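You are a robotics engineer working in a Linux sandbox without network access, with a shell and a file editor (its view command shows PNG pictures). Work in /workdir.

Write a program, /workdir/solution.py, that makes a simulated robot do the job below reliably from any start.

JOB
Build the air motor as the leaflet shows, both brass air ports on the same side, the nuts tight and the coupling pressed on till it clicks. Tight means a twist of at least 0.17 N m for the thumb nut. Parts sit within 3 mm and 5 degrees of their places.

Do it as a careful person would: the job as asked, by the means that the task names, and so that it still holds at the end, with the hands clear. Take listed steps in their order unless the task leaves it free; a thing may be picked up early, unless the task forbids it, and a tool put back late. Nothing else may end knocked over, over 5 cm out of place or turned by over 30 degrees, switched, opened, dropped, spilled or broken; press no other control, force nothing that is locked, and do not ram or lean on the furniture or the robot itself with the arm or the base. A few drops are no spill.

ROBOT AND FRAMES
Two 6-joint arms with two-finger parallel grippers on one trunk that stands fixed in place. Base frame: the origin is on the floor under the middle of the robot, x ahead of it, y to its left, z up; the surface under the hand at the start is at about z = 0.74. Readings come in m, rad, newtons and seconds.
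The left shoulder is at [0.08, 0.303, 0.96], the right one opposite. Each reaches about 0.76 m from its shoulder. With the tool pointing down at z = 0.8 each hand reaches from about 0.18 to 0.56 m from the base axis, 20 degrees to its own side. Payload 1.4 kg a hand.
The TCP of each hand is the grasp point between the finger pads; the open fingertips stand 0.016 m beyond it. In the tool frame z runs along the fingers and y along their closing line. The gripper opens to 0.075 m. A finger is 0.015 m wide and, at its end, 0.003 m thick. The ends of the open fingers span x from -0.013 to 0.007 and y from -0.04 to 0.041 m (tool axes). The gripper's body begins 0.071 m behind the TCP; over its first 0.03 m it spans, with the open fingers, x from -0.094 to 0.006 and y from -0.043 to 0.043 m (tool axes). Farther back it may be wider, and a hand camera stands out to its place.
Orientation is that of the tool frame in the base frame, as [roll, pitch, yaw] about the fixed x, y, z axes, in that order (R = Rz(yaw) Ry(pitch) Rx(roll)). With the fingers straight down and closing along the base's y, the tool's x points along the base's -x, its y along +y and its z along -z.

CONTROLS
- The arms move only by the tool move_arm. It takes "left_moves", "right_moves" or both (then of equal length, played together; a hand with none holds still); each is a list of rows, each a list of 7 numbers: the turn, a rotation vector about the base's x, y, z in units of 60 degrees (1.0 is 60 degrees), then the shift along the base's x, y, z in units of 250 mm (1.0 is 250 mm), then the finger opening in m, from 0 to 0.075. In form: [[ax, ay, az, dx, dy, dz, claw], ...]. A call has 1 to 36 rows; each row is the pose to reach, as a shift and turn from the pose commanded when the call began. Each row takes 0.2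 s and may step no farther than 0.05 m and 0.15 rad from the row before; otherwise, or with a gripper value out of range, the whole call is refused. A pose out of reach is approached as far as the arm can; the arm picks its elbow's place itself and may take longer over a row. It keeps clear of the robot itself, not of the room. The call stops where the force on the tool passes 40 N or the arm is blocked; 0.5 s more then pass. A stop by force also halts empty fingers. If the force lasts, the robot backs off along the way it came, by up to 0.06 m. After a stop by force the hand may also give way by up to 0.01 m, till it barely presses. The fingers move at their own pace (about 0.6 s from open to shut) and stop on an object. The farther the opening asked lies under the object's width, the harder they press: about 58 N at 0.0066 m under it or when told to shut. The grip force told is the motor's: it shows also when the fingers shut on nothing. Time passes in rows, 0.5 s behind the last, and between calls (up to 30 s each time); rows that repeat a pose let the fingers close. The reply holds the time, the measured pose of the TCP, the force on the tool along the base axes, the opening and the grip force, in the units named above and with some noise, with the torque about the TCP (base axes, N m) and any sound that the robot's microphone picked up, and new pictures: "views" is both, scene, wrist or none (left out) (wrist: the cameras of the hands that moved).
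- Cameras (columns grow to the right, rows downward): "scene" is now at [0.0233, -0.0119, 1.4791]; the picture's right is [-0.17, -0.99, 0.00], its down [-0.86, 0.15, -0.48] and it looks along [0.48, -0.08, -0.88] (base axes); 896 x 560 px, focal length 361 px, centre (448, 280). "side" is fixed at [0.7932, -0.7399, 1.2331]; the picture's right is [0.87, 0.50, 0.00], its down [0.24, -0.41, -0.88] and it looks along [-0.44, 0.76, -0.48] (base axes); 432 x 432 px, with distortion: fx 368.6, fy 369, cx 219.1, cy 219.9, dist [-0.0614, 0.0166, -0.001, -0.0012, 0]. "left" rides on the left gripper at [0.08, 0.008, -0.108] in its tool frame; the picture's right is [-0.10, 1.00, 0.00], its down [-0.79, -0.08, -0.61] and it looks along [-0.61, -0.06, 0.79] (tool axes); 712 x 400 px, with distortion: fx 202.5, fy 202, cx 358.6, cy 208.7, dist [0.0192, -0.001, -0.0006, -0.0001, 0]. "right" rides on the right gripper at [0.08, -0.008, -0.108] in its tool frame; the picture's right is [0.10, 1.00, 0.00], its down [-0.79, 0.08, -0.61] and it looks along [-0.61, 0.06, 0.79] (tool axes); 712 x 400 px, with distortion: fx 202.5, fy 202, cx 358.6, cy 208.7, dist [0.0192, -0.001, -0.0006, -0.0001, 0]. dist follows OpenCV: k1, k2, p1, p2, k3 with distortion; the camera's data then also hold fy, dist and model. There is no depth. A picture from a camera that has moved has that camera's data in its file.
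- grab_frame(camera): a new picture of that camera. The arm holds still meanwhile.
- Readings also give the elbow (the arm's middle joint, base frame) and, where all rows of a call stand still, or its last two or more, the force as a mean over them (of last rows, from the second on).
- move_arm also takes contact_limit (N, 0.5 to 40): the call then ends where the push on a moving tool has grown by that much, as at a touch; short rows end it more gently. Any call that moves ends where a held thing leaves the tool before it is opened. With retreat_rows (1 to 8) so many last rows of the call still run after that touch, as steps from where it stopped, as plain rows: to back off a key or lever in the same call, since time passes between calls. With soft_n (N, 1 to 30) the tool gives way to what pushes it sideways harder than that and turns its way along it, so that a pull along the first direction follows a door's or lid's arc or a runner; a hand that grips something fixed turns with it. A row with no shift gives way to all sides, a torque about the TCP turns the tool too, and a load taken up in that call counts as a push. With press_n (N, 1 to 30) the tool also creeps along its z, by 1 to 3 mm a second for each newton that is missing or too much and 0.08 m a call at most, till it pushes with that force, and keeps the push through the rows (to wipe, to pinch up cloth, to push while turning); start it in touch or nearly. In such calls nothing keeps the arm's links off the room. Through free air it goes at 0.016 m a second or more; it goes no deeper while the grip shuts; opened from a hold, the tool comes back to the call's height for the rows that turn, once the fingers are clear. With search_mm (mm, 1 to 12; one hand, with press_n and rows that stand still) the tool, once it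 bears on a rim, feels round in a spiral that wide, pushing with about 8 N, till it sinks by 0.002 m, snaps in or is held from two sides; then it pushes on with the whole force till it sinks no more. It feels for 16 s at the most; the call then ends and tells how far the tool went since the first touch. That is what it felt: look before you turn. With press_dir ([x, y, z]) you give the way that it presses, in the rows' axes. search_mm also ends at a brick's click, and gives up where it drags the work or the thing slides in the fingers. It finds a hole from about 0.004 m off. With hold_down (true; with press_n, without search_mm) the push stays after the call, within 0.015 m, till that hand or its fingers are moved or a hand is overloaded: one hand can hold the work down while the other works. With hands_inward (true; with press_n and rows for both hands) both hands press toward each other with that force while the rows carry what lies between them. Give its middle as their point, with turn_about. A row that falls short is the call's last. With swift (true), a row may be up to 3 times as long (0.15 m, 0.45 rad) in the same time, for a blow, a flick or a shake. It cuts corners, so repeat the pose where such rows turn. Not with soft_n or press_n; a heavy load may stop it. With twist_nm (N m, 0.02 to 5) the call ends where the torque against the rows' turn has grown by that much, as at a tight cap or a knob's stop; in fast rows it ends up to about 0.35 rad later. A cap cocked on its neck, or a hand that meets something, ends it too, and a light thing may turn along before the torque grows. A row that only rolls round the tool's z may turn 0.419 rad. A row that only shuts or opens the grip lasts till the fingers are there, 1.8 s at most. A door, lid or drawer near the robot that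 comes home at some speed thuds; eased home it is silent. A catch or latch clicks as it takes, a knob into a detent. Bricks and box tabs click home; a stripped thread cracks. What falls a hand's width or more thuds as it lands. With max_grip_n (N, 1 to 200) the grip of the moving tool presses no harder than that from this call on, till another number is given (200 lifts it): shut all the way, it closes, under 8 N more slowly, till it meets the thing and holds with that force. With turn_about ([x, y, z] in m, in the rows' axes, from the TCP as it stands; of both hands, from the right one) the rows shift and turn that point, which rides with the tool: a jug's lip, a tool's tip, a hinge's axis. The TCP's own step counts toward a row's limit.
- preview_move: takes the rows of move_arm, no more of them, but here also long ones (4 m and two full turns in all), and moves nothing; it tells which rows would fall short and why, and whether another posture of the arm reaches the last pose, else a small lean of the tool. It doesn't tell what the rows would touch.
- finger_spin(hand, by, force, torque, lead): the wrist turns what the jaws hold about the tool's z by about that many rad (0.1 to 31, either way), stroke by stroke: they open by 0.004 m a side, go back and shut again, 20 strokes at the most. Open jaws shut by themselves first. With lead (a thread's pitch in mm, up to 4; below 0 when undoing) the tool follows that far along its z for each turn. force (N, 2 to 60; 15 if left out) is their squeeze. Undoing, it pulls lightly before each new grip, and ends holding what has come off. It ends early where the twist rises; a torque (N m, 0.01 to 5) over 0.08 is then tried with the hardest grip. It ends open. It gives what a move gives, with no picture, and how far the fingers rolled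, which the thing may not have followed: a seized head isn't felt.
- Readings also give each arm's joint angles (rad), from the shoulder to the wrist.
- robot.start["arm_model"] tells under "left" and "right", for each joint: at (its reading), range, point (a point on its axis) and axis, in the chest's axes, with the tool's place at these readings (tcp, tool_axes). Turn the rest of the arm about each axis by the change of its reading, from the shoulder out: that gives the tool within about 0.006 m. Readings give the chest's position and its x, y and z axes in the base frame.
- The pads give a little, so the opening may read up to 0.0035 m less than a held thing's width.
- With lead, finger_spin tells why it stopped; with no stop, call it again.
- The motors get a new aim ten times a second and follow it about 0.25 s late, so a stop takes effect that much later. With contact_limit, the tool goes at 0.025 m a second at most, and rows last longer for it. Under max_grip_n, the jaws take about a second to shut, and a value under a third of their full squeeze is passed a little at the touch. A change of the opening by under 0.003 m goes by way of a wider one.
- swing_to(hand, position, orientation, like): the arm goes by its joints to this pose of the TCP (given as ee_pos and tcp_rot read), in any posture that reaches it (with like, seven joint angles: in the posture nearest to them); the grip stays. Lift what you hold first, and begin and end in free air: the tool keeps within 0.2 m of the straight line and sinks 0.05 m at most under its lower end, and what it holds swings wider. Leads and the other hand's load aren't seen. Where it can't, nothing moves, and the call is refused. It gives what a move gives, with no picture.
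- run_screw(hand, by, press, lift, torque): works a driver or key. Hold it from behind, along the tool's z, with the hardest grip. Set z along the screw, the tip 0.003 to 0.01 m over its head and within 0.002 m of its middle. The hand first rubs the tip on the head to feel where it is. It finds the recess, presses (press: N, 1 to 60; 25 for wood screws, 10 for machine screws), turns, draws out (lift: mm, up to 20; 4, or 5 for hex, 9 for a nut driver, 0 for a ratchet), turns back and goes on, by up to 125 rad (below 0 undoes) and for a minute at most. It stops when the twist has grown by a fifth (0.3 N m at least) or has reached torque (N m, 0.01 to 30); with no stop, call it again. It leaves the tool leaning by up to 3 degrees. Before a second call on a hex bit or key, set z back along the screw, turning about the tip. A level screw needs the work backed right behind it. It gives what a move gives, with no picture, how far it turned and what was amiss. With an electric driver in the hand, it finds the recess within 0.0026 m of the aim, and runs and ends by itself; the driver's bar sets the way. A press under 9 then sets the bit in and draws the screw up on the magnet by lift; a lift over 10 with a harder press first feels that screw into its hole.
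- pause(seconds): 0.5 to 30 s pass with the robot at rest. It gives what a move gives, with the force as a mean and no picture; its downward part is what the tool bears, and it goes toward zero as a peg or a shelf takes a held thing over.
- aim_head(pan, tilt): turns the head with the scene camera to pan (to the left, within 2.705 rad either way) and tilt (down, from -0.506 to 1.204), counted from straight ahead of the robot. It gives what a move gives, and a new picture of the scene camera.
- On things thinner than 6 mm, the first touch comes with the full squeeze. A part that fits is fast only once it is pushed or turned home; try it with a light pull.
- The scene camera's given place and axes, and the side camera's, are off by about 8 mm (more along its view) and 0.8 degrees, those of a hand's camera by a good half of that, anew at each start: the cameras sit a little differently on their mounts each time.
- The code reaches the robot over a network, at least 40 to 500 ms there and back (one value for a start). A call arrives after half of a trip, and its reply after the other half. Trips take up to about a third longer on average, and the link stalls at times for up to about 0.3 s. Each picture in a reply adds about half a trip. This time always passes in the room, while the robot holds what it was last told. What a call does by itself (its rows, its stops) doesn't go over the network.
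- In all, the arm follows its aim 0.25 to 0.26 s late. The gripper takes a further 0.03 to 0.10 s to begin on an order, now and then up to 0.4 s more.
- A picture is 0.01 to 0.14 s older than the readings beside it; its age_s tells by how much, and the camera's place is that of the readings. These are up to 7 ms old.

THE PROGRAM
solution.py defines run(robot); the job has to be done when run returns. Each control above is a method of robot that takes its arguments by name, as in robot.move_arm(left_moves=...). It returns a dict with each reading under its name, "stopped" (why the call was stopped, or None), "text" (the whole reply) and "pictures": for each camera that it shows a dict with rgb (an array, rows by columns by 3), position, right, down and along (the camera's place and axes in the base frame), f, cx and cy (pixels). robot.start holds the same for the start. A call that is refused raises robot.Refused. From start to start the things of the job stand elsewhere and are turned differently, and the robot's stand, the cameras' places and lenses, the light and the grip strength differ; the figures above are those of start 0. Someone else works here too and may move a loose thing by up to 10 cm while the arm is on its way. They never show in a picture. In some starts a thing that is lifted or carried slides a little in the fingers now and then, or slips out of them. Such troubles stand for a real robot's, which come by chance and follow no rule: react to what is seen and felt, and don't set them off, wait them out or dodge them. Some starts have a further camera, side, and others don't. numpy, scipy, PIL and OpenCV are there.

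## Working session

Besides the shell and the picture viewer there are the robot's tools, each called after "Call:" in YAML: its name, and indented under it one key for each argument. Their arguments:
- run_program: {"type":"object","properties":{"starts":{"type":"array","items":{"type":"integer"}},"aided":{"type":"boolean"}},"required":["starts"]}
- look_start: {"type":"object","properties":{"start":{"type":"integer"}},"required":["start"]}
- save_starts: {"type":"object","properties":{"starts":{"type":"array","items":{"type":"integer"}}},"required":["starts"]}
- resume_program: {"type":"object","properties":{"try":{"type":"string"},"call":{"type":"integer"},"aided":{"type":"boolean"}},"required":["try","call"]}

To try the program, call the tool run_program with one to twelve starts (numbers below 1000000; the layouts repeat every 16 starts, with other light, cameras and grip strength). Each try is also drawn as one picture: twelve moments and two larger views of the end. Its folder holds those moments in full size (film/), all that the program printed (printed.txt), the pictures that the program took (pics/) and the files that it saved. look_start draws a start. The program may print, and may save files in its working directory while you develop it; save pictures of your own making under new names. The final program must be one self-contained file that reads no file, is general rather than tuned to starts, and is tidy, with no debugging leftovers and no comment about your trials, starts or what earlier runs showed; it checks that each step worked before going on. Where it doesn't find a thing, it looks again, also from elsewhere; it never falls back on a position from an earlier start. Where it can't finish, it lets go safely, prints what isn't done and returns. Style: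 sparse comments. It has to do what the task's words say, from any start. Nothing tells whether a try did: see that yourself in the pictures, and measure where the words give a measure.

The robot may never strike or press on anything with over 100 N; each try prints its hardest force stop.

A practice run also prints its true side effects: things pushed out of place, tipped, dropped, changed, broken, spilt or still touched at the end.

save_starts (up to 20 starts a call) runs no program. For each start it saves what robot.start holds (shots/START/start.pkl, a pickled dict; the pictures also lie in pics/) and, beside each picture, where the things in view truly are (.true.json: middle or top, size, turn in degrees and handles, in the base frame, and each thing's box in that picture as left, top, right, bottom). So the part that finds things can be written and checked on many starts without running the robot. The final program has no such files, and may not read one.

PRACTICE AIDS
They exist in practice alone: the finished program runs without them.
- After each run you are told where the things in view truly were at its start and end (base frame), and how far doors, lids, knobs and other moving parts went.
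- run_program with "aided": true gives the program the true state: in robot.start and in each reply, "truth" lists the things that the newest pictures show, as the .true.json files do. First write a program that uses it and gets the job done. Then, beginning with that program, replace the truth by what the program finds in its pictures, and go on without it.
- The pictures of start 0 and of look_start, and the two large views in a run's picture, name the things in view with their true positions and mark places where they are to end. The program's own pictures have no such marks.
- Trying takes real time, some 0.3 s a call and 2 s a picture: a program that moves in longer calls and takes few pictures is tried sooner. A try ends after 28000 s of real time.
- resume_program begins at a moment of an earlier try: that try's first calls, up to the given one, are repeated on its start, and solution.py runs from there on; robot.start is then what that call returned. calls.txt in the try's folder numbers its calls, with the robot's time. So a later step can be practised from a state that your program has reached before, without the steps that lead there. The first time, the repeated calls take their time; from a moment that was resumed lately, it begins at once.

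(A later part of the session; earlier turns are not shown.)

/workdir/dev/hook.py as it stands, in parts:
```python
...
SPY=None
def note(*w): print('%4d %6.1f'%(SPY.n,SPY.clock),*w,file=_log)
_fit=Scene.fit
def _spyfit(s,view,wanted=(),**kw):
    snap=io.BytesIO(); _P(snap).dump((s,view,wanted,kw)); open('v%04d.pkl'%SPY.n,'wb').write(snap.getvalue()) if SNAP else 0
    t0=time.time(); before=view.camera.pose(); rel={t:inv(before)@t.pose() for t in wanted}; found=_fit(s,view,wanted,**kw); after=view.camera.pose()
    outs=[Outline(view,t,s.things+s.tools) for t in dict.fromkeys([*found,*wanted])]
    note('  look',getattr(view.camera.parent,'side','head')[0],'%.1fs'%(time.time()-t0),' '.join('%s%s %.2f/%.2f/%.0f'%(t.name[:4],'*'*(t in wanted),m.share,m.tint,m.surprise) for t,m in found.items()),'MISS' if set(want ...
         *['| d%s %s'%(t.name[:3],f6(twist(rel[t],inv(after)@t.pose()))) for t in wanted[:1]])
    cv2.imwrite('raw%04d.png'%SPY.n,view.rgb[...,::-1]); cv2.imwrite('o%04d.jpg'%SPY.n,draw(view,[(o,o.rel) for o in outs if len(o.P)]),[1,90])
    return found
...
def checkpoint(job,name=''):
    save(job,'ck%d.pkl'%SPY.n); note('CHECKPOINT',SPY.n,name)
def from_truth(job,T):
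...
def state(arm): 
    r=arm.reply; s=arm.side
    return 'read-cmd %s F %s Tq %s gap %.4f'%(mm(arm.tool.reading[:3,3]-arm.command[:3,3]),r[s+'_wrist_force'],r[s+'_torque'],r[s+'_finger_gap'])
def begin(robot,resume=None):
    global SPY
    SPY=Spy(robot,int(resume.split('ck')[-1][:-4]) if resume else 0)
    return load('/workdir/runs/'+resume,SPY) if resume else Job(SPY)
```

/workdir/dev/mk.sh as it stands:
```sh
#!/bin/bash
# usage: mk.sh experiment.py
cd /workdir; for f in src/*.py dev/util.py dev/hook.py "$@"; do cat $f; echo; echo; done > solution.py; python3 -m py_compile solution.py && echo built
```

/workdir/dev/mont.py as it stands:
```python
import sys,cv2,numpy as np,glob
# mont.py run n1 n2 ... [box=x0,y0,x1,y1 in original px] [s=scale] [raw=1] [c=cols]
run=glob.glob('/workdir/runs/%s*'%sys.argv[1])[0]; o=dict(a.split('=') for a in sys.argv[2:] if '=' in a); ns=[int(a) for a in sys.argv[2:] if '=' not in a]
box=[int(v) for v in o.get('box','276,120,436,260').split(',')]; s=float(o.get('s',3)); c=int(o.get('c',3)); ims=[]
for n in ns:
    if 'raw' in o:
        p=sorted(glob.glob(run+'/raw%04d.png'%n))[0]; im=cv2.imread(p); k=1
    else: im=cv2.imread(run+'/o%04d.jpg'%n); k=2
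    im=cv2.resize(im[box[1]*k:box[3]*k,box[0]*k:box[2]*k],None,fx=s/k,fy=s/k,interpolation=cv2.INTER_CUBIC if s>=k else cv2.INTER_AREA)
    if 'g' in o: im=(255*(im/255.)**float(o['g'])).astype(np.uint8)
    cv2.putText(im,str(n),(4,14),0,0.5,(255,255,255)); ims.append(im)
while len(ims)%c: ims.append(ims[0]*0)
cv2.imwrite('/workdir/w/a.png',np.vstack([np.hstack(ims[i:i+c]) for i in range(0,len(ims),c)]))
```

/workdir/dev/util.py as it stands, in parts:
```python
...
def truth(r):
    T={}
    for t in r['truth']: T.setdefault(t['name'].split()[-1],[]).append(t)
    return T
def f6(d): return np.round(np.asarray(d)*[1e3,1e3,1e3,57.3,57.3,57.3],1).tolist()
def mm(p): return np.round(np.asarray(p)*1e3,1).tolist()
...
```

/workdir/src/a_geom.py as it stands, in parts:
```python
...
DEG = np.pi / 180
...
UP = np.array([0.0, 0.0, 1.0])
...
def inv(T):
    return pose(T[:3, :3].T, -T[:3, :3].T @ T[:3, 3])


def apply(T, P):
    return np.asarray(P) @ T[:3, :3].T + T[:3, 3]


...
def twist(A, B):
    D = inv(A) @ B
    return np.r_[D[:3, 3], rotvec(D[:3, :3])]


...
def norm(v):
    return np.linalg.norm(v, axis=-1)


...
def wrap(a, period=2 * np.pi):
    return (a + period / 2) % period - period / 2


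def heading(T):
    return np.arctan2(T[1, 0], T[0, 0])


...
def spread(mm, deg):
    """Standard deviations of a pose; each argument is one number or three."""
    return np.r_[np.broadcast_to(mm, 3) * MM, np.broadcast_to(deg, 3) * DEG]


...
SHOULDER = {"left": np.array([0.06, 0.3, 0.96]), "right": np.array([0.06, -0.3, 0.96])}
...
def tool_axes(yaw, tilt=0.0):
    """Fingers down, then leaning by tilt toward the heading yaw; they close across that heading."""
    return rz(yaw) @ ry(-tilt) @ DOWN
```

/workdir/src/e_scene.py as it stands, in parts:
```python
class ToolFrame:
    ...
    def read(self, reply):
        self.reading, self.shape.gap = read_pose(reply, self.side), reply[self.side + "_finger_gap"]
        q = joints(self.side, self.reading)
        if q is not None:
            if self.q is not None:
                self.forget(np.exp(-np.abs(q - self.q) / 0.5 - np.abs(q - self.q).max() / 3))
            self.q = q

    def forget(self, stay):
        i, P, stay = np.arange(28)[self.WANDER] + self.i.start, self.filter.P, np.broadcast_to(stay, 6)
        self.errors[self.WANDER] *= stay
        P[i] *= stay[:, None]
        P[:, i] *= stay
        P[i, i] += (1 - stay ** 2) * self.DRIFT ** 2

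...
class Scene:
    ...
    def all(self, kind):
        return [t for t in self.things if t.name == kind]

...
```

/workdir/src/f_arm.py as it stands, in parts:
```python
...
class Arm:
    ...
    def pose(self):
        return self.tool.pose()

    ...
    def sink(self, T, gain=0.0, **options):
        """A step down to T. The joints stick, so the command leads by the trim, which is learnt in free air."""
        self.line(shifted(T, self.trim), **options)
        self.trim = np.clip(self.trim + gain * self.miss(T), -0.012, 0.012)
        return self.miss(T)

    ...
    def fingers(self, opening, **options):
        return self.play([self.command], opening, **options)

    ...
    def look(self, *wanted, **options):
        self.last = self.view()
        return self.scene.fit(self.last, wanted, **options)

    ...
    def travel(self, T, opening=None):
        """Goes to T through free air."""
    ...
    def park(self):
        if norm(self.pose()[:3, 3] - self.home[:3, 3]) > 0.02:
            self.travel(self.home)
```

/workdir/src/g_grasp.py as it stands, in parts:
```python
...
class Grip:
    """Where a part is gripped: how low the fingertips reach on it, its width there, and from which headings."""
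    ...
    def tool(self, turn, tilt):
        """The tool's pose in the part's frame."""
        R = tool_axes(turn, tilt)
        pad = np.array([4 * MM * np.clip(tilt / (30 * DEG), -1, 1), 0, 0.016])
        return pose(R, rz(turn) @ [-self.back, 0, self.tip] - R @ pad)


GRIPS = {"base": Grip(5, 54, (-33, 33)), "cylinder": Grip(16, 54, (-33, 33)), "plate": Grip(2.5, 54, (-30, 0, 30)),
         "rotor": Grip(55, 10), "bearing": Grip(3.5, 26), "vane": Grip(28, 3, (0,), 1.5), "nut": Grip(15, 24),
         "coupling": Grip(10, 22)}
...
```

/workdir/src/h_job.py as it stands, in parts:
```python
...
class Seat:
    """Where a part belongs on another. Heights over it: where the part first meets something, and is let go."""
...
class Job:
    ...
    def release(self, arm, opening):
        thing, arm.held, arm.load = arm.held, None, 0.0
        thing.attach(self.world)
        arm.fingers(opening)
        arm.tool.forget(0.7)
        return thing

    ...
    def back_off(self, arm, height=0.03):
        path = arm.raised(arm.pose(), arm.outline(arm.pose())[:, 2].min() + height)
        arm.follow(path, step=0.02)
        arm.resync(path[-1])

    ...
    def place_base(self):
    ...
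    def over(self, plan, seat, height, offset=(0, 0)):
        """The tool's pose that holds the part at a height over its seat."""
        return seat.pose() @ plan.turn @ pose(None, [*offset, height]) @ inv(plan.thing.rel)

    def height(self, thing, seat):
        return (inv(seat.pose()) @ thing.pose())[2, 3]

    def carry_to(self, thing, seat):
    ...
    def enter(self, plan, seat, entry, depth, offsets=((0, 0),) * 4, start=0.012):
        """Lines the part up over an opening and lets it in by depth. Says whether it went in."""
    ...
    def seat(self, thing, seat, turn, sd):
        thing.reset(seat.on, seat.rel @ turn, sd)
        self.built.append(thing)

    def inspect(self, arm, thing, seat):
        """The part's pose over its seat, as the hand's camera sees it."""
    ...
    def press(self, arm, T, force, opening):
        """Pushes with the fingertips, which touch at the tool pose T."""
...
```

```bash
cd /workdir && for s in 0 2 9; do echo == $s; grep -v "look" runs/011_start$s/dev.log | cut -c1-200; done; grep -A12 "PLAN bearing" runs/011_start9/dev.log | cut -c1-200; python3 dev/mont.py 011_start12 34 39 43 52 60 69 box=276,130,436,260 s=3 raw=1
```

```text
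== 0
   6   12.2 PLAN base right 0.44 [397.8, -229.5, 761.0] yaw 154.3 lean 180.0 [300.0, -0.0, 761.0] yaw -81.7 lean 180.0
  13   20.3   at grip [-1.0, -0.1, -0.1]
  15   22.7 closed 0.0535 57.7
  16   23.9   lifted base [-1.9, -0.5, 0.9] read-cmd [-3.1, -1.8, -8.1] F [3.4, -0.3, -5.2] Tq [0.01, 0.01, 0.0] gap 0.0535
  22   32.8   set down [-0.5, -0.3, 0.3] read-cmd [2.0, 2.8, 3.5] F [-1.1, -0.8, 0.9] Tq [0.06, 0.11, -0.01] gap 0.0535
  25   34.9 CHECKPOINT 25 base
  25   34.9 PLAN bearing left 2.64 [524.8, 145.5, 785.6] yaw -90.0 lean 180.0 [300.8, 1.5, 771.5] yaw 131.4 lean 180.0
  33   48.6   at grip [0.5, -0.8, 0.4]
  35   50.5 closed 0.0247 58.3
  36   51.6   lifted bearing [1.2, -0.8, 4.4] read-cmd [-1.6, 1.0, -4.8] F [0.8, -0.1, -1.5] Tq [-0.02, -0.03, 0.0] gap 0.0247
  48   66.6 ENTER bearing [0.0, 0.0] before [1.1, -0.2, -0.0] after [0.2, 0.5, -3.2] h 6.7 read-cmd [-0.1, 0.3, 3.7] F [-1.8, 2.0, 2.0] Tq [-0.11, 0.03, 0.02] gap 0.0247
  57   74.8 ENTER bearing [0.0, 0.0] before [-0.0, -0.3, 0.2] after [0.6, 0.4, -2.9] h 6.4 read-cmd [-0.9, -0.4, 4.7] F [-3.1, 2.0, 5.2] Tq [-0.02, 0.05, -0.02] gap 0.0247
  65   82.4 ENTER bearing [0.0, 0.0] before [0.0, 0.2, 0.6] after [-1.0, 0.0, -2.8] h 6.3 read-cmd [0.4, -0.2, 3.8] F [-5.3, 5.2, 3.0] Tq [-0.06, -0.03, 0.03] gap 0.0247
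  72   88.9 ENTER bearing [0.0, 0.0] before [-0.0, -0.0, 0.4] after [-1.0, 0.9, -3.0] h 6.5 read-cmd [0.4, -1.8, 4.6] F [-1.8, 0.2, 2.4] Tq [-0.04, -0.03, 0.02] gap 0.0247
== 2
   6   12.2 PLAN base left 0.40 [484.5, 130.8, 761.0] yaw -173.1 lean 170.0 [239.5, -58.6, 761.0] yaw 110.1 lean 170.0
  13   20.9   at grip [0.8, -0.6, 0.3]
  15   23.2 closed 0.054 59.7
  16   24.4   lifted base [0.2, 0.8, 0.2] read-cmd [-6.7, 2.3, -12.5] F [7.4, -2.5, -4.7] Tq [0.01, 0.03, -0.07] gap 0.0540
  22   32.3   set down [-0.5, 1.6, -6.8] read-cmd [1.4, -2.4, 10.8] F [0.6, -0.4, 4.5] Tq [0.07, 0.2, 0.0] gap 0.0536
  25   34.3 CHECKPOINT 25 base
  25   34.3 PLAN bearing left 2.49 [525.1, 295.2, 785.3] yaw -135.0 lean 180.0 [242.3, -61.3, 771.5] yaw 128.9 lean 180.0
  32   45.5   at grip [-0.7, -0.7, -0.6]
  34   47.4 closed 0.0248 60.2
  35   48.5   lifted bearing [1.2, -0.0, 4.2] read-cmd [-1.5, 0.1, -5.0] F [-7.8, 0.3, -0.4] Tq [-0.01, -0.02, -0.01] gap 0.0248
  45   60.2 ENTER bearing [0.0, 0.0] before [0.0, -0.4, 0.3] after [0.9, 0.2, -5.2] h 8.7 read-cmd [-0.1, -1.4, 7.5] F [0.6, -1.1, 3.5] Tq [0.1, 0.04, -0.03] gap 0.0248
  54   67.8 ENTER bearing [0.0, 0.0] before [0.2, -0.9, -0.9] after [1.2, 0.1, -5.3] h 8.8 read-cmd [-1.4, 0.1, 6.7] F [-0.1, 1.1, 3.1] Tq [0.07, 0.01, -0.04] gap 0.0248
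  62   74.5 ENTER bearing [0.0, 0.0] before [0.0, -0.2, -0.5] after [0.3, -0.2, -6.0] h 9.5 read-cmd [1.0, -1.0, 8.1] F [1.7, -1.8, 3.3] Tq [0.05, 0.12, -0.04] gap 0.0248
  71   82.7 ENTER bearing [0.0, 0.0] before [-0.5, 1.0, -1.0] after [-0.2, 0.8, -5.5] h 9.1 read-cmd [2.4, -3.2, 9.0] F [1.9, -0.2, 4.5] Tq [0.06, 0.1, -0.04] gap 0.0248
== 9
   6   12.8 PLAN base right 3.70 [576.3, -273.5, 760.1] yaw 147.1 lean 142.0 [293.3, -0.5, 760.1] yaw -175.7 lean 142.0
  13   22.4   at grip [0.4, -0.5, 0.8]
  15   25.1 closed 0.0536 50.3
  16   26.6   lifted base [3.9, 0.8, 1.6] read-cmd [-15.6, 0.4, -20.5] F [1.6, 0.6, -7.0] Tq [0.02, -0.03, -0.05] gap 0.0536
  18   30.6   <move_arm> ["right hand out of reach, approached as far as the arm can: row 11 (row 11: the arm would meet the robot's body; short by 0.022 m and 0.035 rad)"]
  19   31.5   <move_arm> ["right hand out of reach, approached as far as the arm can: row 1 (row 1: the arm would meet the robot's body; short by 0.036 m and 0.052 rad)"]
  22   35.3   <move_arm> ["right hand out of reach, approached as far as the arm can: row 3 (row 3: the arm would meet the robot's body; short by 0.005 m and 0.0 rad)"]
  23   38.5   <move_arm> ["right hand out of reach, approached as far as the arm can: row 12 (row 12: the arm would meet the robot's body; short by 0.006 m and 0.0 rad)"]
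  23   38.5   set down [-20.9, 14.4, -42.2] read-cmd [33.2, -21.5, 55.0] F [0.6, -0.1, -1.8] Tq [0.04, 0.19, 0.02] gap 0.0536
  26   41.6 CHECKPOINT 26 base
  26   41.6 PLAN bearing left 3.84 [530.0, 114.5, 775.4] yaw -126.0 lean 180.0 [319.1, -17.1, 771.5] yaw 132.4 lean 180.0
  34   56.7   at grip [0.4, -0.1, 2.1]
  36   58.9 closed 0.0245 49.9
  37   60.0   lifted bearing [0.8, -1.0, 3.3] read-cmd [-1.1, 1.3, -4.2] F [2.0, -0.5, -2.0] Tq [-0.03, -0.06, 0.0] gap 0.0245
  49   83.3 ENTER bearing [0.0, 0.0] before [-1.4, 2.4, -41.7] after [-0.0, 2.1, -43.6] h 47.2 read-cmd [5.9, -7.5, 56.0] F [-3.2, 8.1, 22.6] Tq [-0.61, -0.15, -0.07] gap 0.0245
  58  100.8 ENTER bearing [0.0, 0.0] before [0.6, 3.1, -37.6] after [1.2, 1.5, -42.5] h 46.0 read-cmd [1.8, -9.8, 54.8] F [-4.7, 5.6, 21.2] Tq [-0.63, -0.17, -0.1] gap 0.0245
  67  114.9 ENTER bearing [0.0, 0.0] before [0.1, 2.2, -7.3] after [-0.3, 1.8, -11.8] h 15.4 read-cmd [9.0, -13.8, 24.3] F [-0.5, -0.3, 9.4] Tq [-0.41, -0.3, -0.02] gap 0.0245
  76  128.0 ENTER bearing [0.0, 0.0] before [0.4, -0.1, -13.2] after [0.6, 0.6, -17.5] h 21.0 read-cmd [8.6, -12.6, 29.9] F [0.6, 1.0, 10.8] Tq [-0.68, -0.24, -0.05] gap 0.0245
  26   41.6 PLAN bearing left 3.84 [530.0, 114.5, 775.4] yaw -126.0 lean 180.0 [319.1, -17.1, 771.5] yaw 132.4 lean 180.0
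  29   50.6   look l 0.5s bear 0.69/0.48/2 bear* 0.65/0.51/2 roto 0.70/0.46/5 bear 0.63/0.16/6  | dbea [-2.5, 0.2, -1.0, 0.0, -0.3, 0.3]
  32   53.9   look l 0.5s bear 0.70/0.47/1 bear* 0.72/0.50/0 roto 0.75/0.45/2 bear 0.72/0.21/0  | dbea [-0.2, 0.2, -0.1, 0.2, -0.0, 0.0]
  34   56.7   at grip [0.4, -0.1, 2.1]
  35   56.7   look l 0.6s bear 0.63/0.47/3 bear* 0.70/0.50/0 roto 0.76/0.44/2 bear 0.74/0.23/0  | dbea [-0.2, 0.3, 0.6, 0.2, -0.1, 0.0]
  36   58.9 closed 0.0245 49.9
  37   60.0   lifted bearing [0.8, -1.0, 3.3] read-cmd [-1.1, 1.3, -4.2] F [2.0, -0.5, -2.0] Tq [-0.03, -0.06, 0.0] gap 0.0245
  38   60.0   look l 0.5s bear 0.72/0.48/3 bear* 0.72/0.52/2 roto 0.74/0.43/1 bear 0.67/0.23/0  | dbea [-0.5, 0.3, 0.2, 0.1, 0.2, 0.1]
  40   64.7   look l 0.7s bear* 0.77/0.50/0 bear 0.86/0.46/1 coup 0.82/0.60/0 roto 0.81/0.32/3 MISS base | dbea [-0.0, 0.0, -0.0, 0.0, 0.1, -0.0]
  44   69.6   look l 0.7s bear 0.86/0.41/18 bear* 0.73/0.50/0 coup 0.80/0.61/3 roto 0.85/0.29/1 MISS base | dbea [-0.0, 0.0, -0.1, 0.0, 0.1, 0.0]
  49   83.3 ENTER bearing [0.0, 0.0] before [-1.4, 2.4, -41.7] after [-0.0, 2.1, -43.6] h 47.2 read-cmd [5.9, -7.5, 56.0] F [-3.2, 8.1, 22.6] Tq [-0.61, -0.15, -0.07] gap 0.0245
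  53   87.4   look l 0.7s bear 0.87/0.39/1 bear* 0.72/0.51/0 coup 0.84/0.62/1 roto 0.87/0.31/1 MISS base | dbea [-0.1, 0.0, -0.0, 0.0, -0.1, 0.0]
  58  100.8 ENTER bearing [0.0, 0.0] before [0.6, 3.1, -37.6] after [1.2, 1.5, -42.5] h 46.0 read-cmd [1.8, -9.8, 54.8] F [-4.7, 5.6, 21.2] Tq [-0.63, -0.17, -0.1] gap 0.0245
```

View /workdir/w/a.png

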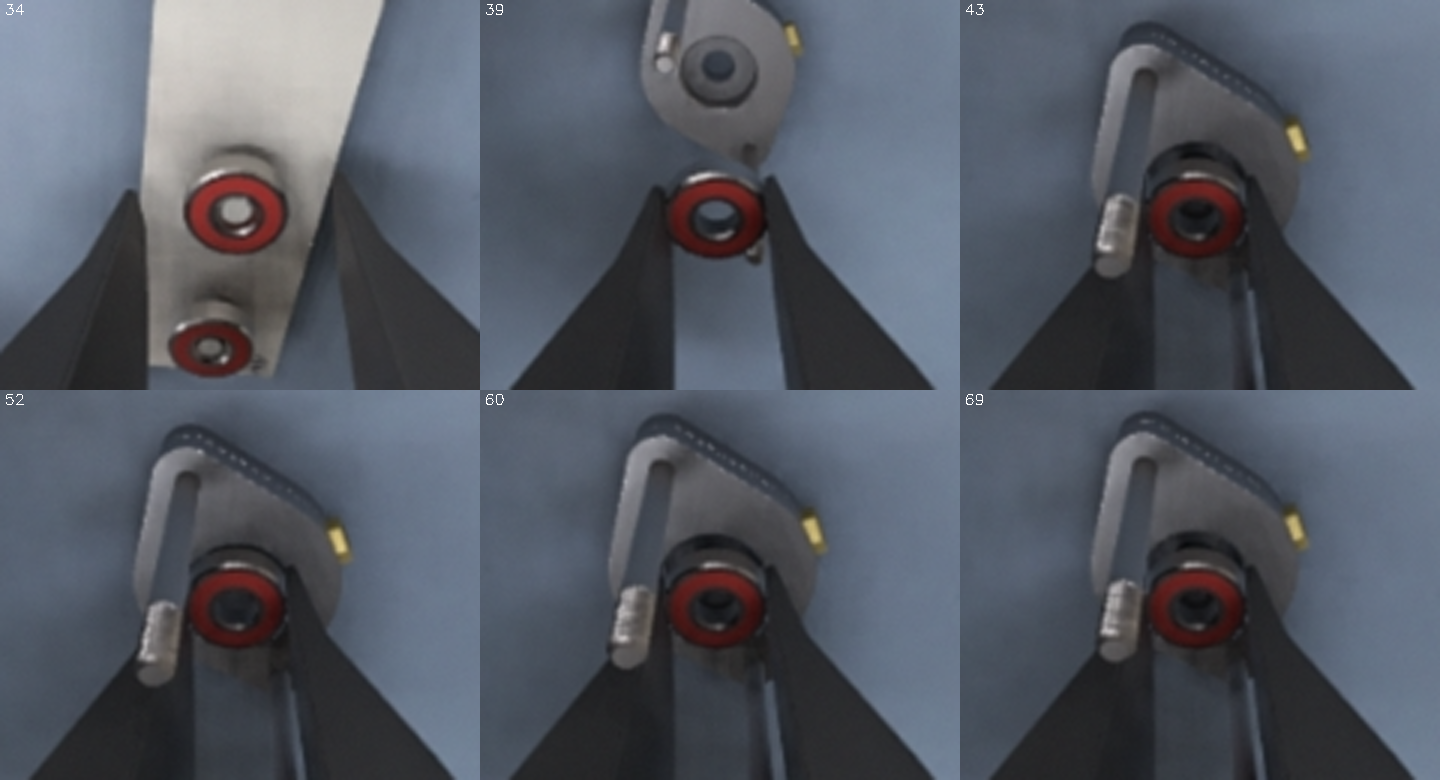

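```bash
cd /workdir && grep -v look runs/007_start12/dev.log | cut -c1-170; grep -A14 "PLAN base" runs/011_start2/dev.log | cut -c1-200; ls runs/011_start2/film; sed -n 18,26p runs/011_start2/calls.txt | cut -c1-200
```

```text
  22    0.0 plan left 1.8642813232416953 [525.0, 195.1, 785.4] yaw 105.0 lean 180.0 [330.7, -43.1, 772.5] yaw 104.9 lean 180.0
  31   48.5 closed 0.0244 55.1
  33   49.4 read-cmd [-1.6, 1.5, -5.8] F [-0.6, 0.1, -2.7] Tq [-0.02, -0.07, 0.05] gap 0.0244
  37   55.1 CHECKPOINT 37 
  47   64.0 PROBE [0.0, 0.0] before [-0.3, 0.1, 9.0] lean 0.1 read-cmd [-0.7, -0.8, 0.0] F [-0.3, -2.2, 0.5] Tq [-0.03, 0.02, 0.02] gap 0.0244
  48   66.4    after [0.6, -0.3, 5.7] read-cmd [0.1, -1.2, 4.7] F [-1.1, 1.1, 2.2] Tq [0.04, 0.01, 0.02] gap 0.0244
  49   66.4    seen [0.1, -0.2, 5.7] lean 0.6 base moved [0.1, -0.3, 0.0, -0.0, 0.0, -0.0]
  59   75.4 PROBE [0.7, 0.0] before [0.7, -0.1, 10.1] lean 0.5 read-cmd [-0.9, -0.0, -2.1] F [-0.9, 0.7, 0.2] Tq [0.04, -0.05, 0.0] gap 0.0244
  60   77.8    after [1.4, -1.2, 7.0] read-cmd [-0.2, -1.0, 2.8] F [-1.8, 2.0, 1.5] Tq [0.0, -0.03, -0.02] gap 0.0244
  61   77.8    seen [1.6, -0.9, 7.1] lean 0.9 base moved [-0.0, 0.0, 0.0, -0.0, 0.0, -0.0]
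  71   86.7 PROBE [0.0, 0.7] before [0.2, 0.3, 8.9] lean 0.4 read-cmd [0.4, -0.7, 1.2] F [-2.0, 3.6, 0.3] Tq [0.04, -0.02, -0.03] gap 0.0244
  72   89.0    after [1.2, -0.2, 5.8] read-cmd [1.4, -1.2, 6.0] F [-0.1, -1.3, 1.6] Tq [-0.05, -0.01, -0.02] gap 0.0244
  73   89.0    seen [0.6, -0.4, 5.8] lean 0.8 base moved [0.1, -0.2, 0.0, -0.0, 0.0, 0.1]
  83   97.9 PROBE [-1.2, 0.0] before [-1.7, 0.9, 8.6] lean 0.4 read-cmd [1.0, 0.1, -1.1] F [1.9, -2.8, -0.2] Tq [0.03, 0.02, 0.0] gap 0.0244
  84  100.2    after [-1.6, -0.5, 5.9] read-cmd [1.0, -1.3, 4.2] F [0.5, -0.3, 0.9] Tq [0.02, 0.03, -0.01] gap 0.0244
  85  100.2    seen [-0.9, -0.3, 6.3] lean 0.4 base moved [-0.1, 0.2, 0.0, -0.0, 0.0, -0.0]
  95  109.2 PROBE [0.0, -1.2] before [-0.4, -0.7, 9.4] lean 0.1 read-cmd [-0.3, -0.1, -0.7] F [-2.9, 2.8, -0.5] Tq [-0.02, 0.01, -0.01] gap 0.0244
  96  111.7    after [0.6, -2.1, 7.0] read-cmd [0.6, -1.4, 4.9] F [-0.3, -0.9, 1.4] Tq [-0.11, -0.03, 0.03] gap 0.0244
  97  111.7    seen [0.8, -2.0, 7.1] lean 0.2 base moved [0.0, -0.0, 0.0, -0.0, 0.0, -0.1]
 107  120.7 PROBE [2.0, 0.0] before [2.2, -0.9, 9.9] lean 0.4 read-cmd [-1.5, -0.7, 0.1] F [-0.2, 0.4, 0.1] Tq [0.07, -0.04, 0.02] gap 0.0244
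 108  123.0    after [2.5, -1.7, 7.0] read-cmd [-1.2, -1.5, 5.2] F [-1.9, 2.2, 2.1] Tq [0.04, -0.03, 0.0] gap 0.0244
 109  123.0    seen [2.5, -1.9, 7.2] lean 0.7 base moved [0.1, -0.2, 0.0, -0.0, 0.0, 0.5]
 118  130.8 PROBE [0.0, 2.0] before [0.2, 2.2, 9.7] lean 0.5 read-cmd [-0.3, 0.6, -3.6] F [-0.1, 0.8, -0.7] Tq [-0.02, 0.03, 0.0] gap 0.0244
 119  133.3    after [1.2, 0.4, 7.1] read-cmd [0.5, -1.1, 1.7] F [-1.3, 3.2, -0.4] Tq [-0.04, -0.02, -0.03] gap 0.0244
 120  133.3    seen [1.3, 0.7, 7.2] lean 0.6 base moved [-0.0, 0.0, 0.0, -0.0, 0.0, 0.2]
 127  139.5 PROBE [0.0, 0.0] before [-0.0, -0.3, 10.4] lean 0.2 read-cmd [-0.2, 1.1, -2.3] F [-0.1, 0.9, -0.3] Tq [-0.03, 0.02, -0.03] gap 0.0244
 128  141.8    after [1.2, -2.5, 7.3] read-cmd [0.9, -1.0, 2.6] F [-0.5, 0.2, 0.2] Tq [0.01, 0.03, -0.02] gap 0.0244
 129  141.8    seen [1.3, -2.4, 7.5] lean 0.6 base moved [-0.1, -0.1, 0.0, -0.0, 0.0, 0.0]
 132  145.4 final [-1.3, -1.0, 9.9] yaw 179.7 lean 4.1
 132  145.4 CHECKPOINT 132 
   6   12.2 PLAN base left 0.40 [484.5, 130.8, 761.0] yaw -173.1 lean 170.0 [239.5, -58.6, 761.0] yaw 110.1 lean 170.0
   8   15.6   look l 0.6s cyli 0.84/0.85/4 bear 0.82/0.49/2 bear 0.75/0.52/2 base* 0.62/0.71/4  | dbas [1.1, -0.1, -0.3, -0.0, -0.3, -0.3]
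  11   18.6   look l 0.6s bear 0.83/0.39/1 base* 0.56/0.45/5 bear 0.81/0.33/0 bear 0.78/0.42/1  | dbas [1.0, -0.5, -0.4, 0.1, 0.2, 0.0]
  13   20.9   at grip [0.8, -0.6, 0.3]
  14   20.9   look l 0.7s bear 0.81/0.35/0 base* 0.60/0.39/4 bear 0.76/0.39/1 vane 0.84/0.71/0  | dbas [0.3, 0.0, -0.0, 0.1, 0.1, 0.1]
  15   23.2 closed 0.054 59.7
  16   24.4   lifted base [0.2, 0.8, 0.2] read-cmd [-6.7, 2.3, -12.5] F [7.4, -2.5, -4.7] Tq [0.01, 0.03, -0.07] gap 0.0540
  17   24.4   look l 0.7s bear 0.84/0.40/3 bear 0.82/0.42/1 base* 0.60/0.30/3 cyli 0.85/0.88/2  | dbas [-0.5, 0.5, 0.4, 0.3, 0.3, -0.2]
  19   28.9   look l 0.5s plat 0.71/0.87/1 vane 0.81/0.27/1 vane 0.87/0.54/0 MISS base | dbas [0.0, -0.0, 0.0, -0.0, 0.0, -0.0]
  22   32.3   set down [-0.5, 1.6, -6.8] read-cmd [1.4, -2.4, 10.8] F [0.6, -0.4, 4.5] Tq [0.07, 0.2, 0.0] gap 0.0536
  25   34.3   look l 0.5s plat 0.71/0.86/2 base* 0.49/0.33/3 vane 0.88/0.51/1 vane 0.78/0.26/1  | dbas [-0.7, 0.1, 0.4, 0.2, 0.1, 0.4]
  25   34.3 CHECKPOINT 25 base
  25   34.3 PLAN bearing left 2.49 [525.1, 295.2, 785.3] yaw -135.0 lean 180.0 [242.3, -61.3, 771.5] yaw 128.9 lean 180.0
  27   40.8   look l 0.5s bear* 0.60/0.53/0 roto 0.70/0.44/2 bear 0.77/0.14/9  | dbea [1.3, -0.3, 0.3, 0.1, -0.1, -0.0]
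  30   43.3   look l 0.5s bear* 0.52/0.53/1 roto 0.68/0.38/2 bear 0.76/0.06/2  | dbea [0.7, 0.2, -0.1, 0.0, 0.0, -0.1]
00_0s.png
01_6s.png
02_18s.png
03_23s.png
04_29s.png
05_41s.png
06_47s.png
07_58s.png
08_64s.png
09_69s.png
10_80s.png
11_83s.png
18 28.9 s move_arm
19 29.0 s grab_frame
20 30.4 s move_arm
21 31.1 s move_arm
22 32.3 s move_arm
23 33.3 s move_arm
24 34.3 s move_arm
25 34.3 s grab_frame
26 40.8 s move_arm
```

View /workdir/runs/011_start2/film.png

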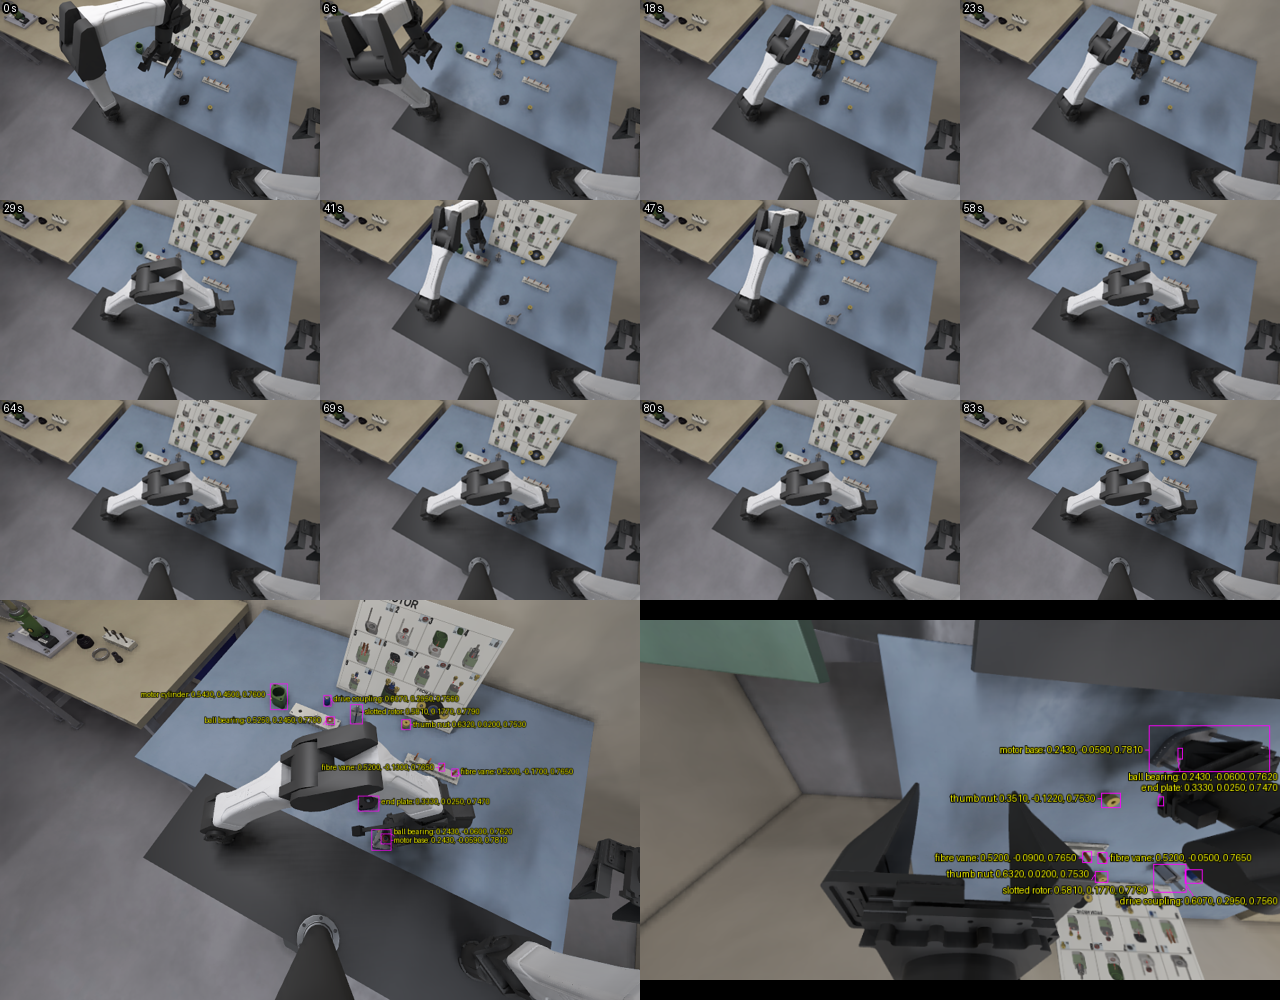

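```bash
cd /workdir && grep look runs/011_start2/dev.log | tail -9 | cut -c1-200; python3 dev/mont.py 011_start2 14 17 19 25 33 36 38 42 66 box=266,120,446,270 s=2.6 g=0.7
```

```text
  27   40.8   look l 0.5s bear* 0.60/0.53/0 roto 0.70/0.44/2 bear 0.77/0.14/9  | dbea [1.3, -0.3, 0.3, 0.1, -0.1, -0.0]
  30   43.3   look l 0.5s bear* 0.52/0.53/1 roto 0.68/0.38/2 bear 0.76/0.06/2  | dbea [0.7, 0.2, -0.1, 0.0, 0.0, -0.1]
  33   45.5   look l 0.5s bear* 0.57/0.53/1 roto 0.67/0.36/2 bear 0.75/0.05/1  | dbea [-0.5, -0.1, -0.2, -0.0, 0.0, 0.0]
  36   48.5   look l 0.5s bear* 0.66/0.50/7 roto 0.70/0.38/1 coup 0.74/0.46/1  | dbea [-0.9, 0.9, 0.4, 0.2, 0.3, 0.1]
  38   52.5   look l 0.7s plat 0.76/0.90/0 bear* 0.71/0.52/1 base* 0.68/0.74/1 nut 0.79/0.77/2 vane 0.91/0.10/0  | dbea [-0.0, 0.1, -0.0, -0.0, -0.1, 0.0]
  42   56.3   look l 0.6s plat 0.77/0.89/1 bear* 0.57/0.53/1 base* 0.69/0.34/1 nut 0.80/0.81/0 vane 0.92/0.31/0  | dbea [0.0, -0.0, 0.1, -0.1, -0.1, 0.0]
  49   62.5   look l 0.6s plat 0.76/0.89/1 bear* 0.56/0.53/1 base* 0.71/0.33/2 nut 0.81/0.81/0 vane 0.91/0.35/0  | dbea [0.0, 0.0, 0.2, -0.5, -0.6, -0.0]
  58   70.1   look l 0.4s plat 0.77/0.90/0 bear* 0.59/0.53/1 base* 0.70/0.33/1 nut 0.80/0.82/0 vane 0.91/0.34/0  | dbea [0.1, -0.1, 0.1, -0.4, -0.8, -0.0]
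  66   76.9   look l 0.7s plat 0.76/0.90/2 bear* 0.58/0.53/0 base* 0.69/0.33/3 nut 0.79/0.80/2 vane 0.90/0.32/0  | dbea [0.1, -0.1, 0.1, -0.1, -0.6, -0.0]
```

View /workdir/w/a.png

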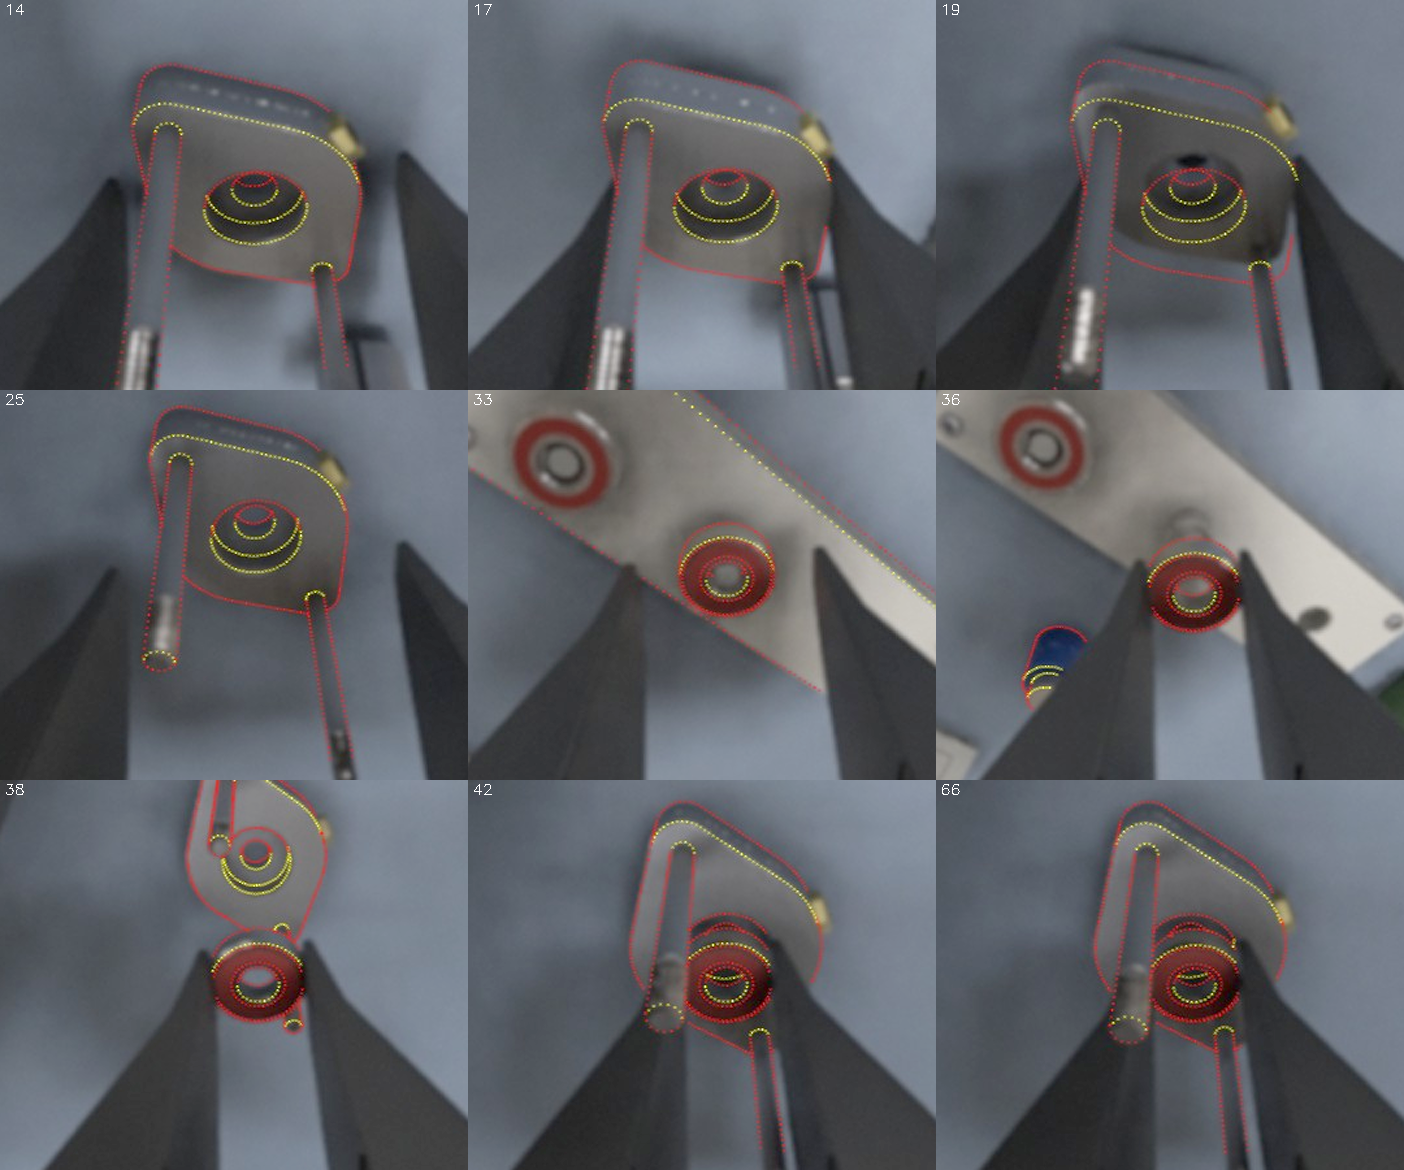

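```bash
cd /workdir && python3 - <<'E'
s=open('dev/hook.py').read()
s=s.replace("""         *['| d%s %s'%(t.name[:3],f6(twist(rel[t],inv(after)@t.pose()))) for t in wanted[:1]])""","""         *['| d%s %s'%(t.name[:3],f6(twist(rel[t],inv(after)@t.pose()))) for t in wanted[:1]],*[err(t) for t in wanted[:2]])""")
s=s.replace("def _spyfit","""def err(t):
    if not SPY.truth: return ''
    c=apply(t.pose(),[0,-0.0015*(t.name in('base','cylinder')),t.shape.height/2]); L=[x for x in SPY.truth if x['name'].split()[-1]==t.name]
    if not L: return '?'
    x=min(L,key=lambda x:norm(c-x['centre'])); return 'E%s%s z%.0f-%.0f'%(t.name[:2],mm(c-x['centre']),*(np.array(x['foot_top_z'])*1e3-740))+(' y%.0f'%(wrap(heading(t.pose())-x['yaw']*DEG,t.shape.period)/DEG) if t.shape.period else '')
def _spyfit""")
open('dev/hook.py','w').write(s)
E
cat > dev/t5.py <<'E'
def run(robot):
    job=begin(robot); sc=job.scene; from_truth(job,truth(robot.start))
    for a in job.arms:
        a.travel(pose(tool_axes(-0.5*np.sign(SHOULDER[a.side][1]),20*DEG),[0.42,0.6*SHOULDER[a.side][1],0.9])); a.look(extra=6); a.park()
    job.place_base(); checkpoint(job,'base')
    self=job; thing=sc.all('bearing')[1]; seat=Seat(job.base,[0,0,8],8,4)
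    GRIPS['bearing']=Grip(4.5,26)
    plan=self.carry_to(thing,seat); arm=plan.arm
    self.enter(plan,seat,0.008,0.0045,offsets=[(0,0)])
    for push in(0,2,5,10,15,0):
        arm.sink(self.over(plan,seat,0.0035),push=push); note('push',push,'h',self.height(thing,seat)*1e3,state(arm)); 
        if push in(0,15): arm.tool.forget(0.3); arm.look(thing,job.base)
    self.release(arm,0.034); self.back_off(arm,0.015); self.seat(thing,seat,plan.turn,spread(0.2,0.3)); self.inspect(arm,thing,seat)
    R=tool_axes(heading(arm.pose())+np.pi)
    for f in(5,15):
        self.press(arm,pose(R,seat.pose()[:3,3]+UP*0.024),f,0.015)
        self.back_off(arm,0.02); arm.fingers(0.04); self.inspect(arm,thing,seat)
    checkpoint(job,'bearing')
E
dev/mk.sh dev/t5.py
```

```text
built
```

Call:
run_program:
  starts: [12,0,11]
  aided: true

```text
start 12: the program ran to its end; ended at 100 s after 80 calls; force stops 1, the hardest at 40 N; side effects: none; picture: runs/012_start12/film.png
truly, at the start (base frame, m): motor base middle [0.499, 0.009, 0.781], turned -44.0 degrees; motor cylinder middle [0.289, 0.104, 0.76], turned 127.0 degrees; slotted rotor middle [0.39, 0.257, 0.779], turned -169.0 degrees; end plate middle [0.421, -0.207, 0.747], turned -56.0 degrees; ball bearing middle [0.525, 0.195, 0.77], turned -90.0 degrees; ball bearing middle [0.525, 0.146, 0.77], turned -91.0 degrees; fibre vane middle [0.52, -0.15, 0.765], turned 0.0 degrees; fibre vane middle [0.52, -0.19, 0.765], turned 0.0 degrees; fibre vane middle [0.52, -0.23, 0.765], turned 0.0 degrees; fibre vane middle [0.52, -0.27, 0.765], turned 0.0 degrees; thumb nut middle [0.587, -0.023, 0.753], turned 18.0 degrees; thumb nut middle [0.584, -0.184, 0.753], turned -39.0 degrees; drive coupling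 middle [0.397, 0.091, 0.756], turned 20.0 degrees
truly, at the end (base frame, m): motor base middle [0.281, -0.041, 0.781], turned 127.0 degrees; motor cylinder middle [0.289, 0.104, 0.76], turned 127.0 degrees; slotted rotor middle [0.39, 0.257, 0.779], turned -169.0 degrees; end plate middle [0.421, -0.207, 0.747], turned -56.0 degrees; ball bearing middle [0.525, 0.195, 0.77], turned -90.0 degrees; ball bearing middle [0.28, -0.042, 0.752], turned -51.0 degrees; fibre vane middle [0.52, -0.15, 0.765], turned 0.0 degrees; fibre vane middle [0.52, -0.19, 0.765], turned 0.0 degrees; fibre vane middle [0.52, -0.23, 0.765], turned 0.0 degrees; fibre vane middle [0.52, -0.27, 0.765], turned 0.0 degrees; thumb nut middle [0.587, -0.023, 0.753], turned 18.0 degrees; thumb nut middle [0.584, -0.184, 0.753], turned -39.0 degrees; drive coupling middle [0.397, 0.091, 0.756], turned 20.0 degrees

start 0: the program ran to its end; ended at 95 s after 80 calls; force stops 0; side effects: none; picture: runs/012_start0/film.png
truly, at the start (base frame, m): motor base middle [0.398, -0.231, 0.781], turned 7.0 degrees; motor cylinder middle [0.491, -0.011, 0.76], turned -147.0 degrees; slotted rotor middle [0.643, 0.226, 0.779], turned -76.0 degrees; end plate middle [0.235, -0.333, 0.747], turned 13.0 degrees; ball bearing middle [0.525, 0.145, 0.77], turned -90.0 degrees; ball bearing middle [0.525, 0.095, 0.77], turned -90.0 degrees; fibre vane middle [0.52, -0.2, 0.765], turned 0.0 degrees; fibre vane middle [0.52, -0.24, 0.765], turned 0.0 degrees; fibre vane middle [0.52, -0.28, 0.765], turned 0.0 degrees; fibre vane middle [0.52, -0.32, 0.765], turned 0.0 degrees; thumb nut middle [0.624, -0.144, 0.753], turned -10.0 degrees; thumb nut middle [0.628, -0.325, 0.753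], turned -129.0 degrees; drive coupling middle [0.392, -0.086, 0.756], turned 109.0 degrees
truly, at the end (base frame, m): motor base middle [0.302, 0.002, 0.781], turned 131.0 degrees; motor cylinder middle [0.491, -0.011, 0.76], turned -147.0 degrees; slotted rotor middle [0.643, 0.226, 0.779], turned -76.0 degrees; end plate middle [0.235, -0.333, 0.747], turned 13.0 degrees; ball bearing middle [0.525, 0.145, 0.77], turned -90.0 degrees; ball bearing middle [0.301, 0.001, 0.756], turned 131.0 degrees; fibre vane middle [0.52, -0.2, 0.765], turned 0.0 degrees; fibre vane middle [0.52, -0.24, 0.765], turned 0.0 degrees; fibre vane middle [0.52, -0.28, 0.765], turned 0.0 degrees; fibre vane middle [0.52, -0.32, 0.765], turned 0.0 degrees; thumb nut middle [0.624, -0.144, 0.753], turned -10.0 degrees; thumb nut middle [0.628, -0.325, 0.753], turned -129.0 degrees; drive coupling middle [0.392, -0.086, 0.756], turned 109.0 degrees

start 11: the program ran to its end; ended at 102 s after 80 calls; force stops 0; side effects: none; picture: runs/012_start11/film.png
truly, at the start (base frame, m): motor base middle [0.386, -0.144, 0.781], turned -15.0 degrees; motor cylinder middle [0.433, 0.088, 0.76], turned -44.0 degrees; slotted rotor middle [0.532, 0.09, 0.779], turned 129.0 degrees; end plate middle [0.609, -0.336, 0.747], turned 78.0 degrees; ball bearing middle [0.523, 0.22, 0.76], turned -80.0 degrees; ball bearing middle [0.527, 0.169, 0.76], turned -87.0 degrees; fibre vane middle [0.52, -0.15, 0.765], turned 0.0 degrees; fibre vane middle [0.52, -0.19, 0.765], turned 0.0 degrees; fibre vane middle [0.52, -0.23, 0.765], turned 0.0 degrees; fibre vane middle [0.52, -0.27, 0.765], turned 0.0 degrees; thumb nut middle [0.364, -0.392, 0.753], turned -43.0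 degrees; thumb nut middle [0.472, -0.001, 0.753], turned -87.0 degrees; drive coupling middle [0.341, 0.37, 0.756], turned 110.0 degrees
truly, at the end (base frame, m): motor base middle [0.301, 0.0, 0.781], turned 130.0 degrees; motor cylinder middle [0.433, 0.088, 0.76], turned -44.0 degrees; slotted rotor middle [0.532, 0.09, 0.779], turned 129.0 degrees; end plate middle [0.609, -0.336, 0.747], turned 78.0 degrees; ball bearing middle [0.523, 0.22, 0.76], turned -80.0 degrees; ball bearing middle [0.527, 0.169, 0.76], turned -87.0 degrees; fibre vane middle [0.52, -0.15, 0.765], turned 0.0 degrees; fibre vane middle [0.52, -0.19, 0.765], turned 0.0 degrees; fibre vane middle [0.52, -0.23, 0.765], turned 0.0 degrees; fibre vane middle [0.52, -0.27, 0.765], turned 0.0 degrees; thumb nut middle [0.364, -0.392, 0.753], turned -43.0 degrees; thumb nut middle [0.472, -0.001, 0.753], turned -87.0 degrees; drive coupling middle [0.341, 0.37, 0.756], turned 110.0 degrees
```

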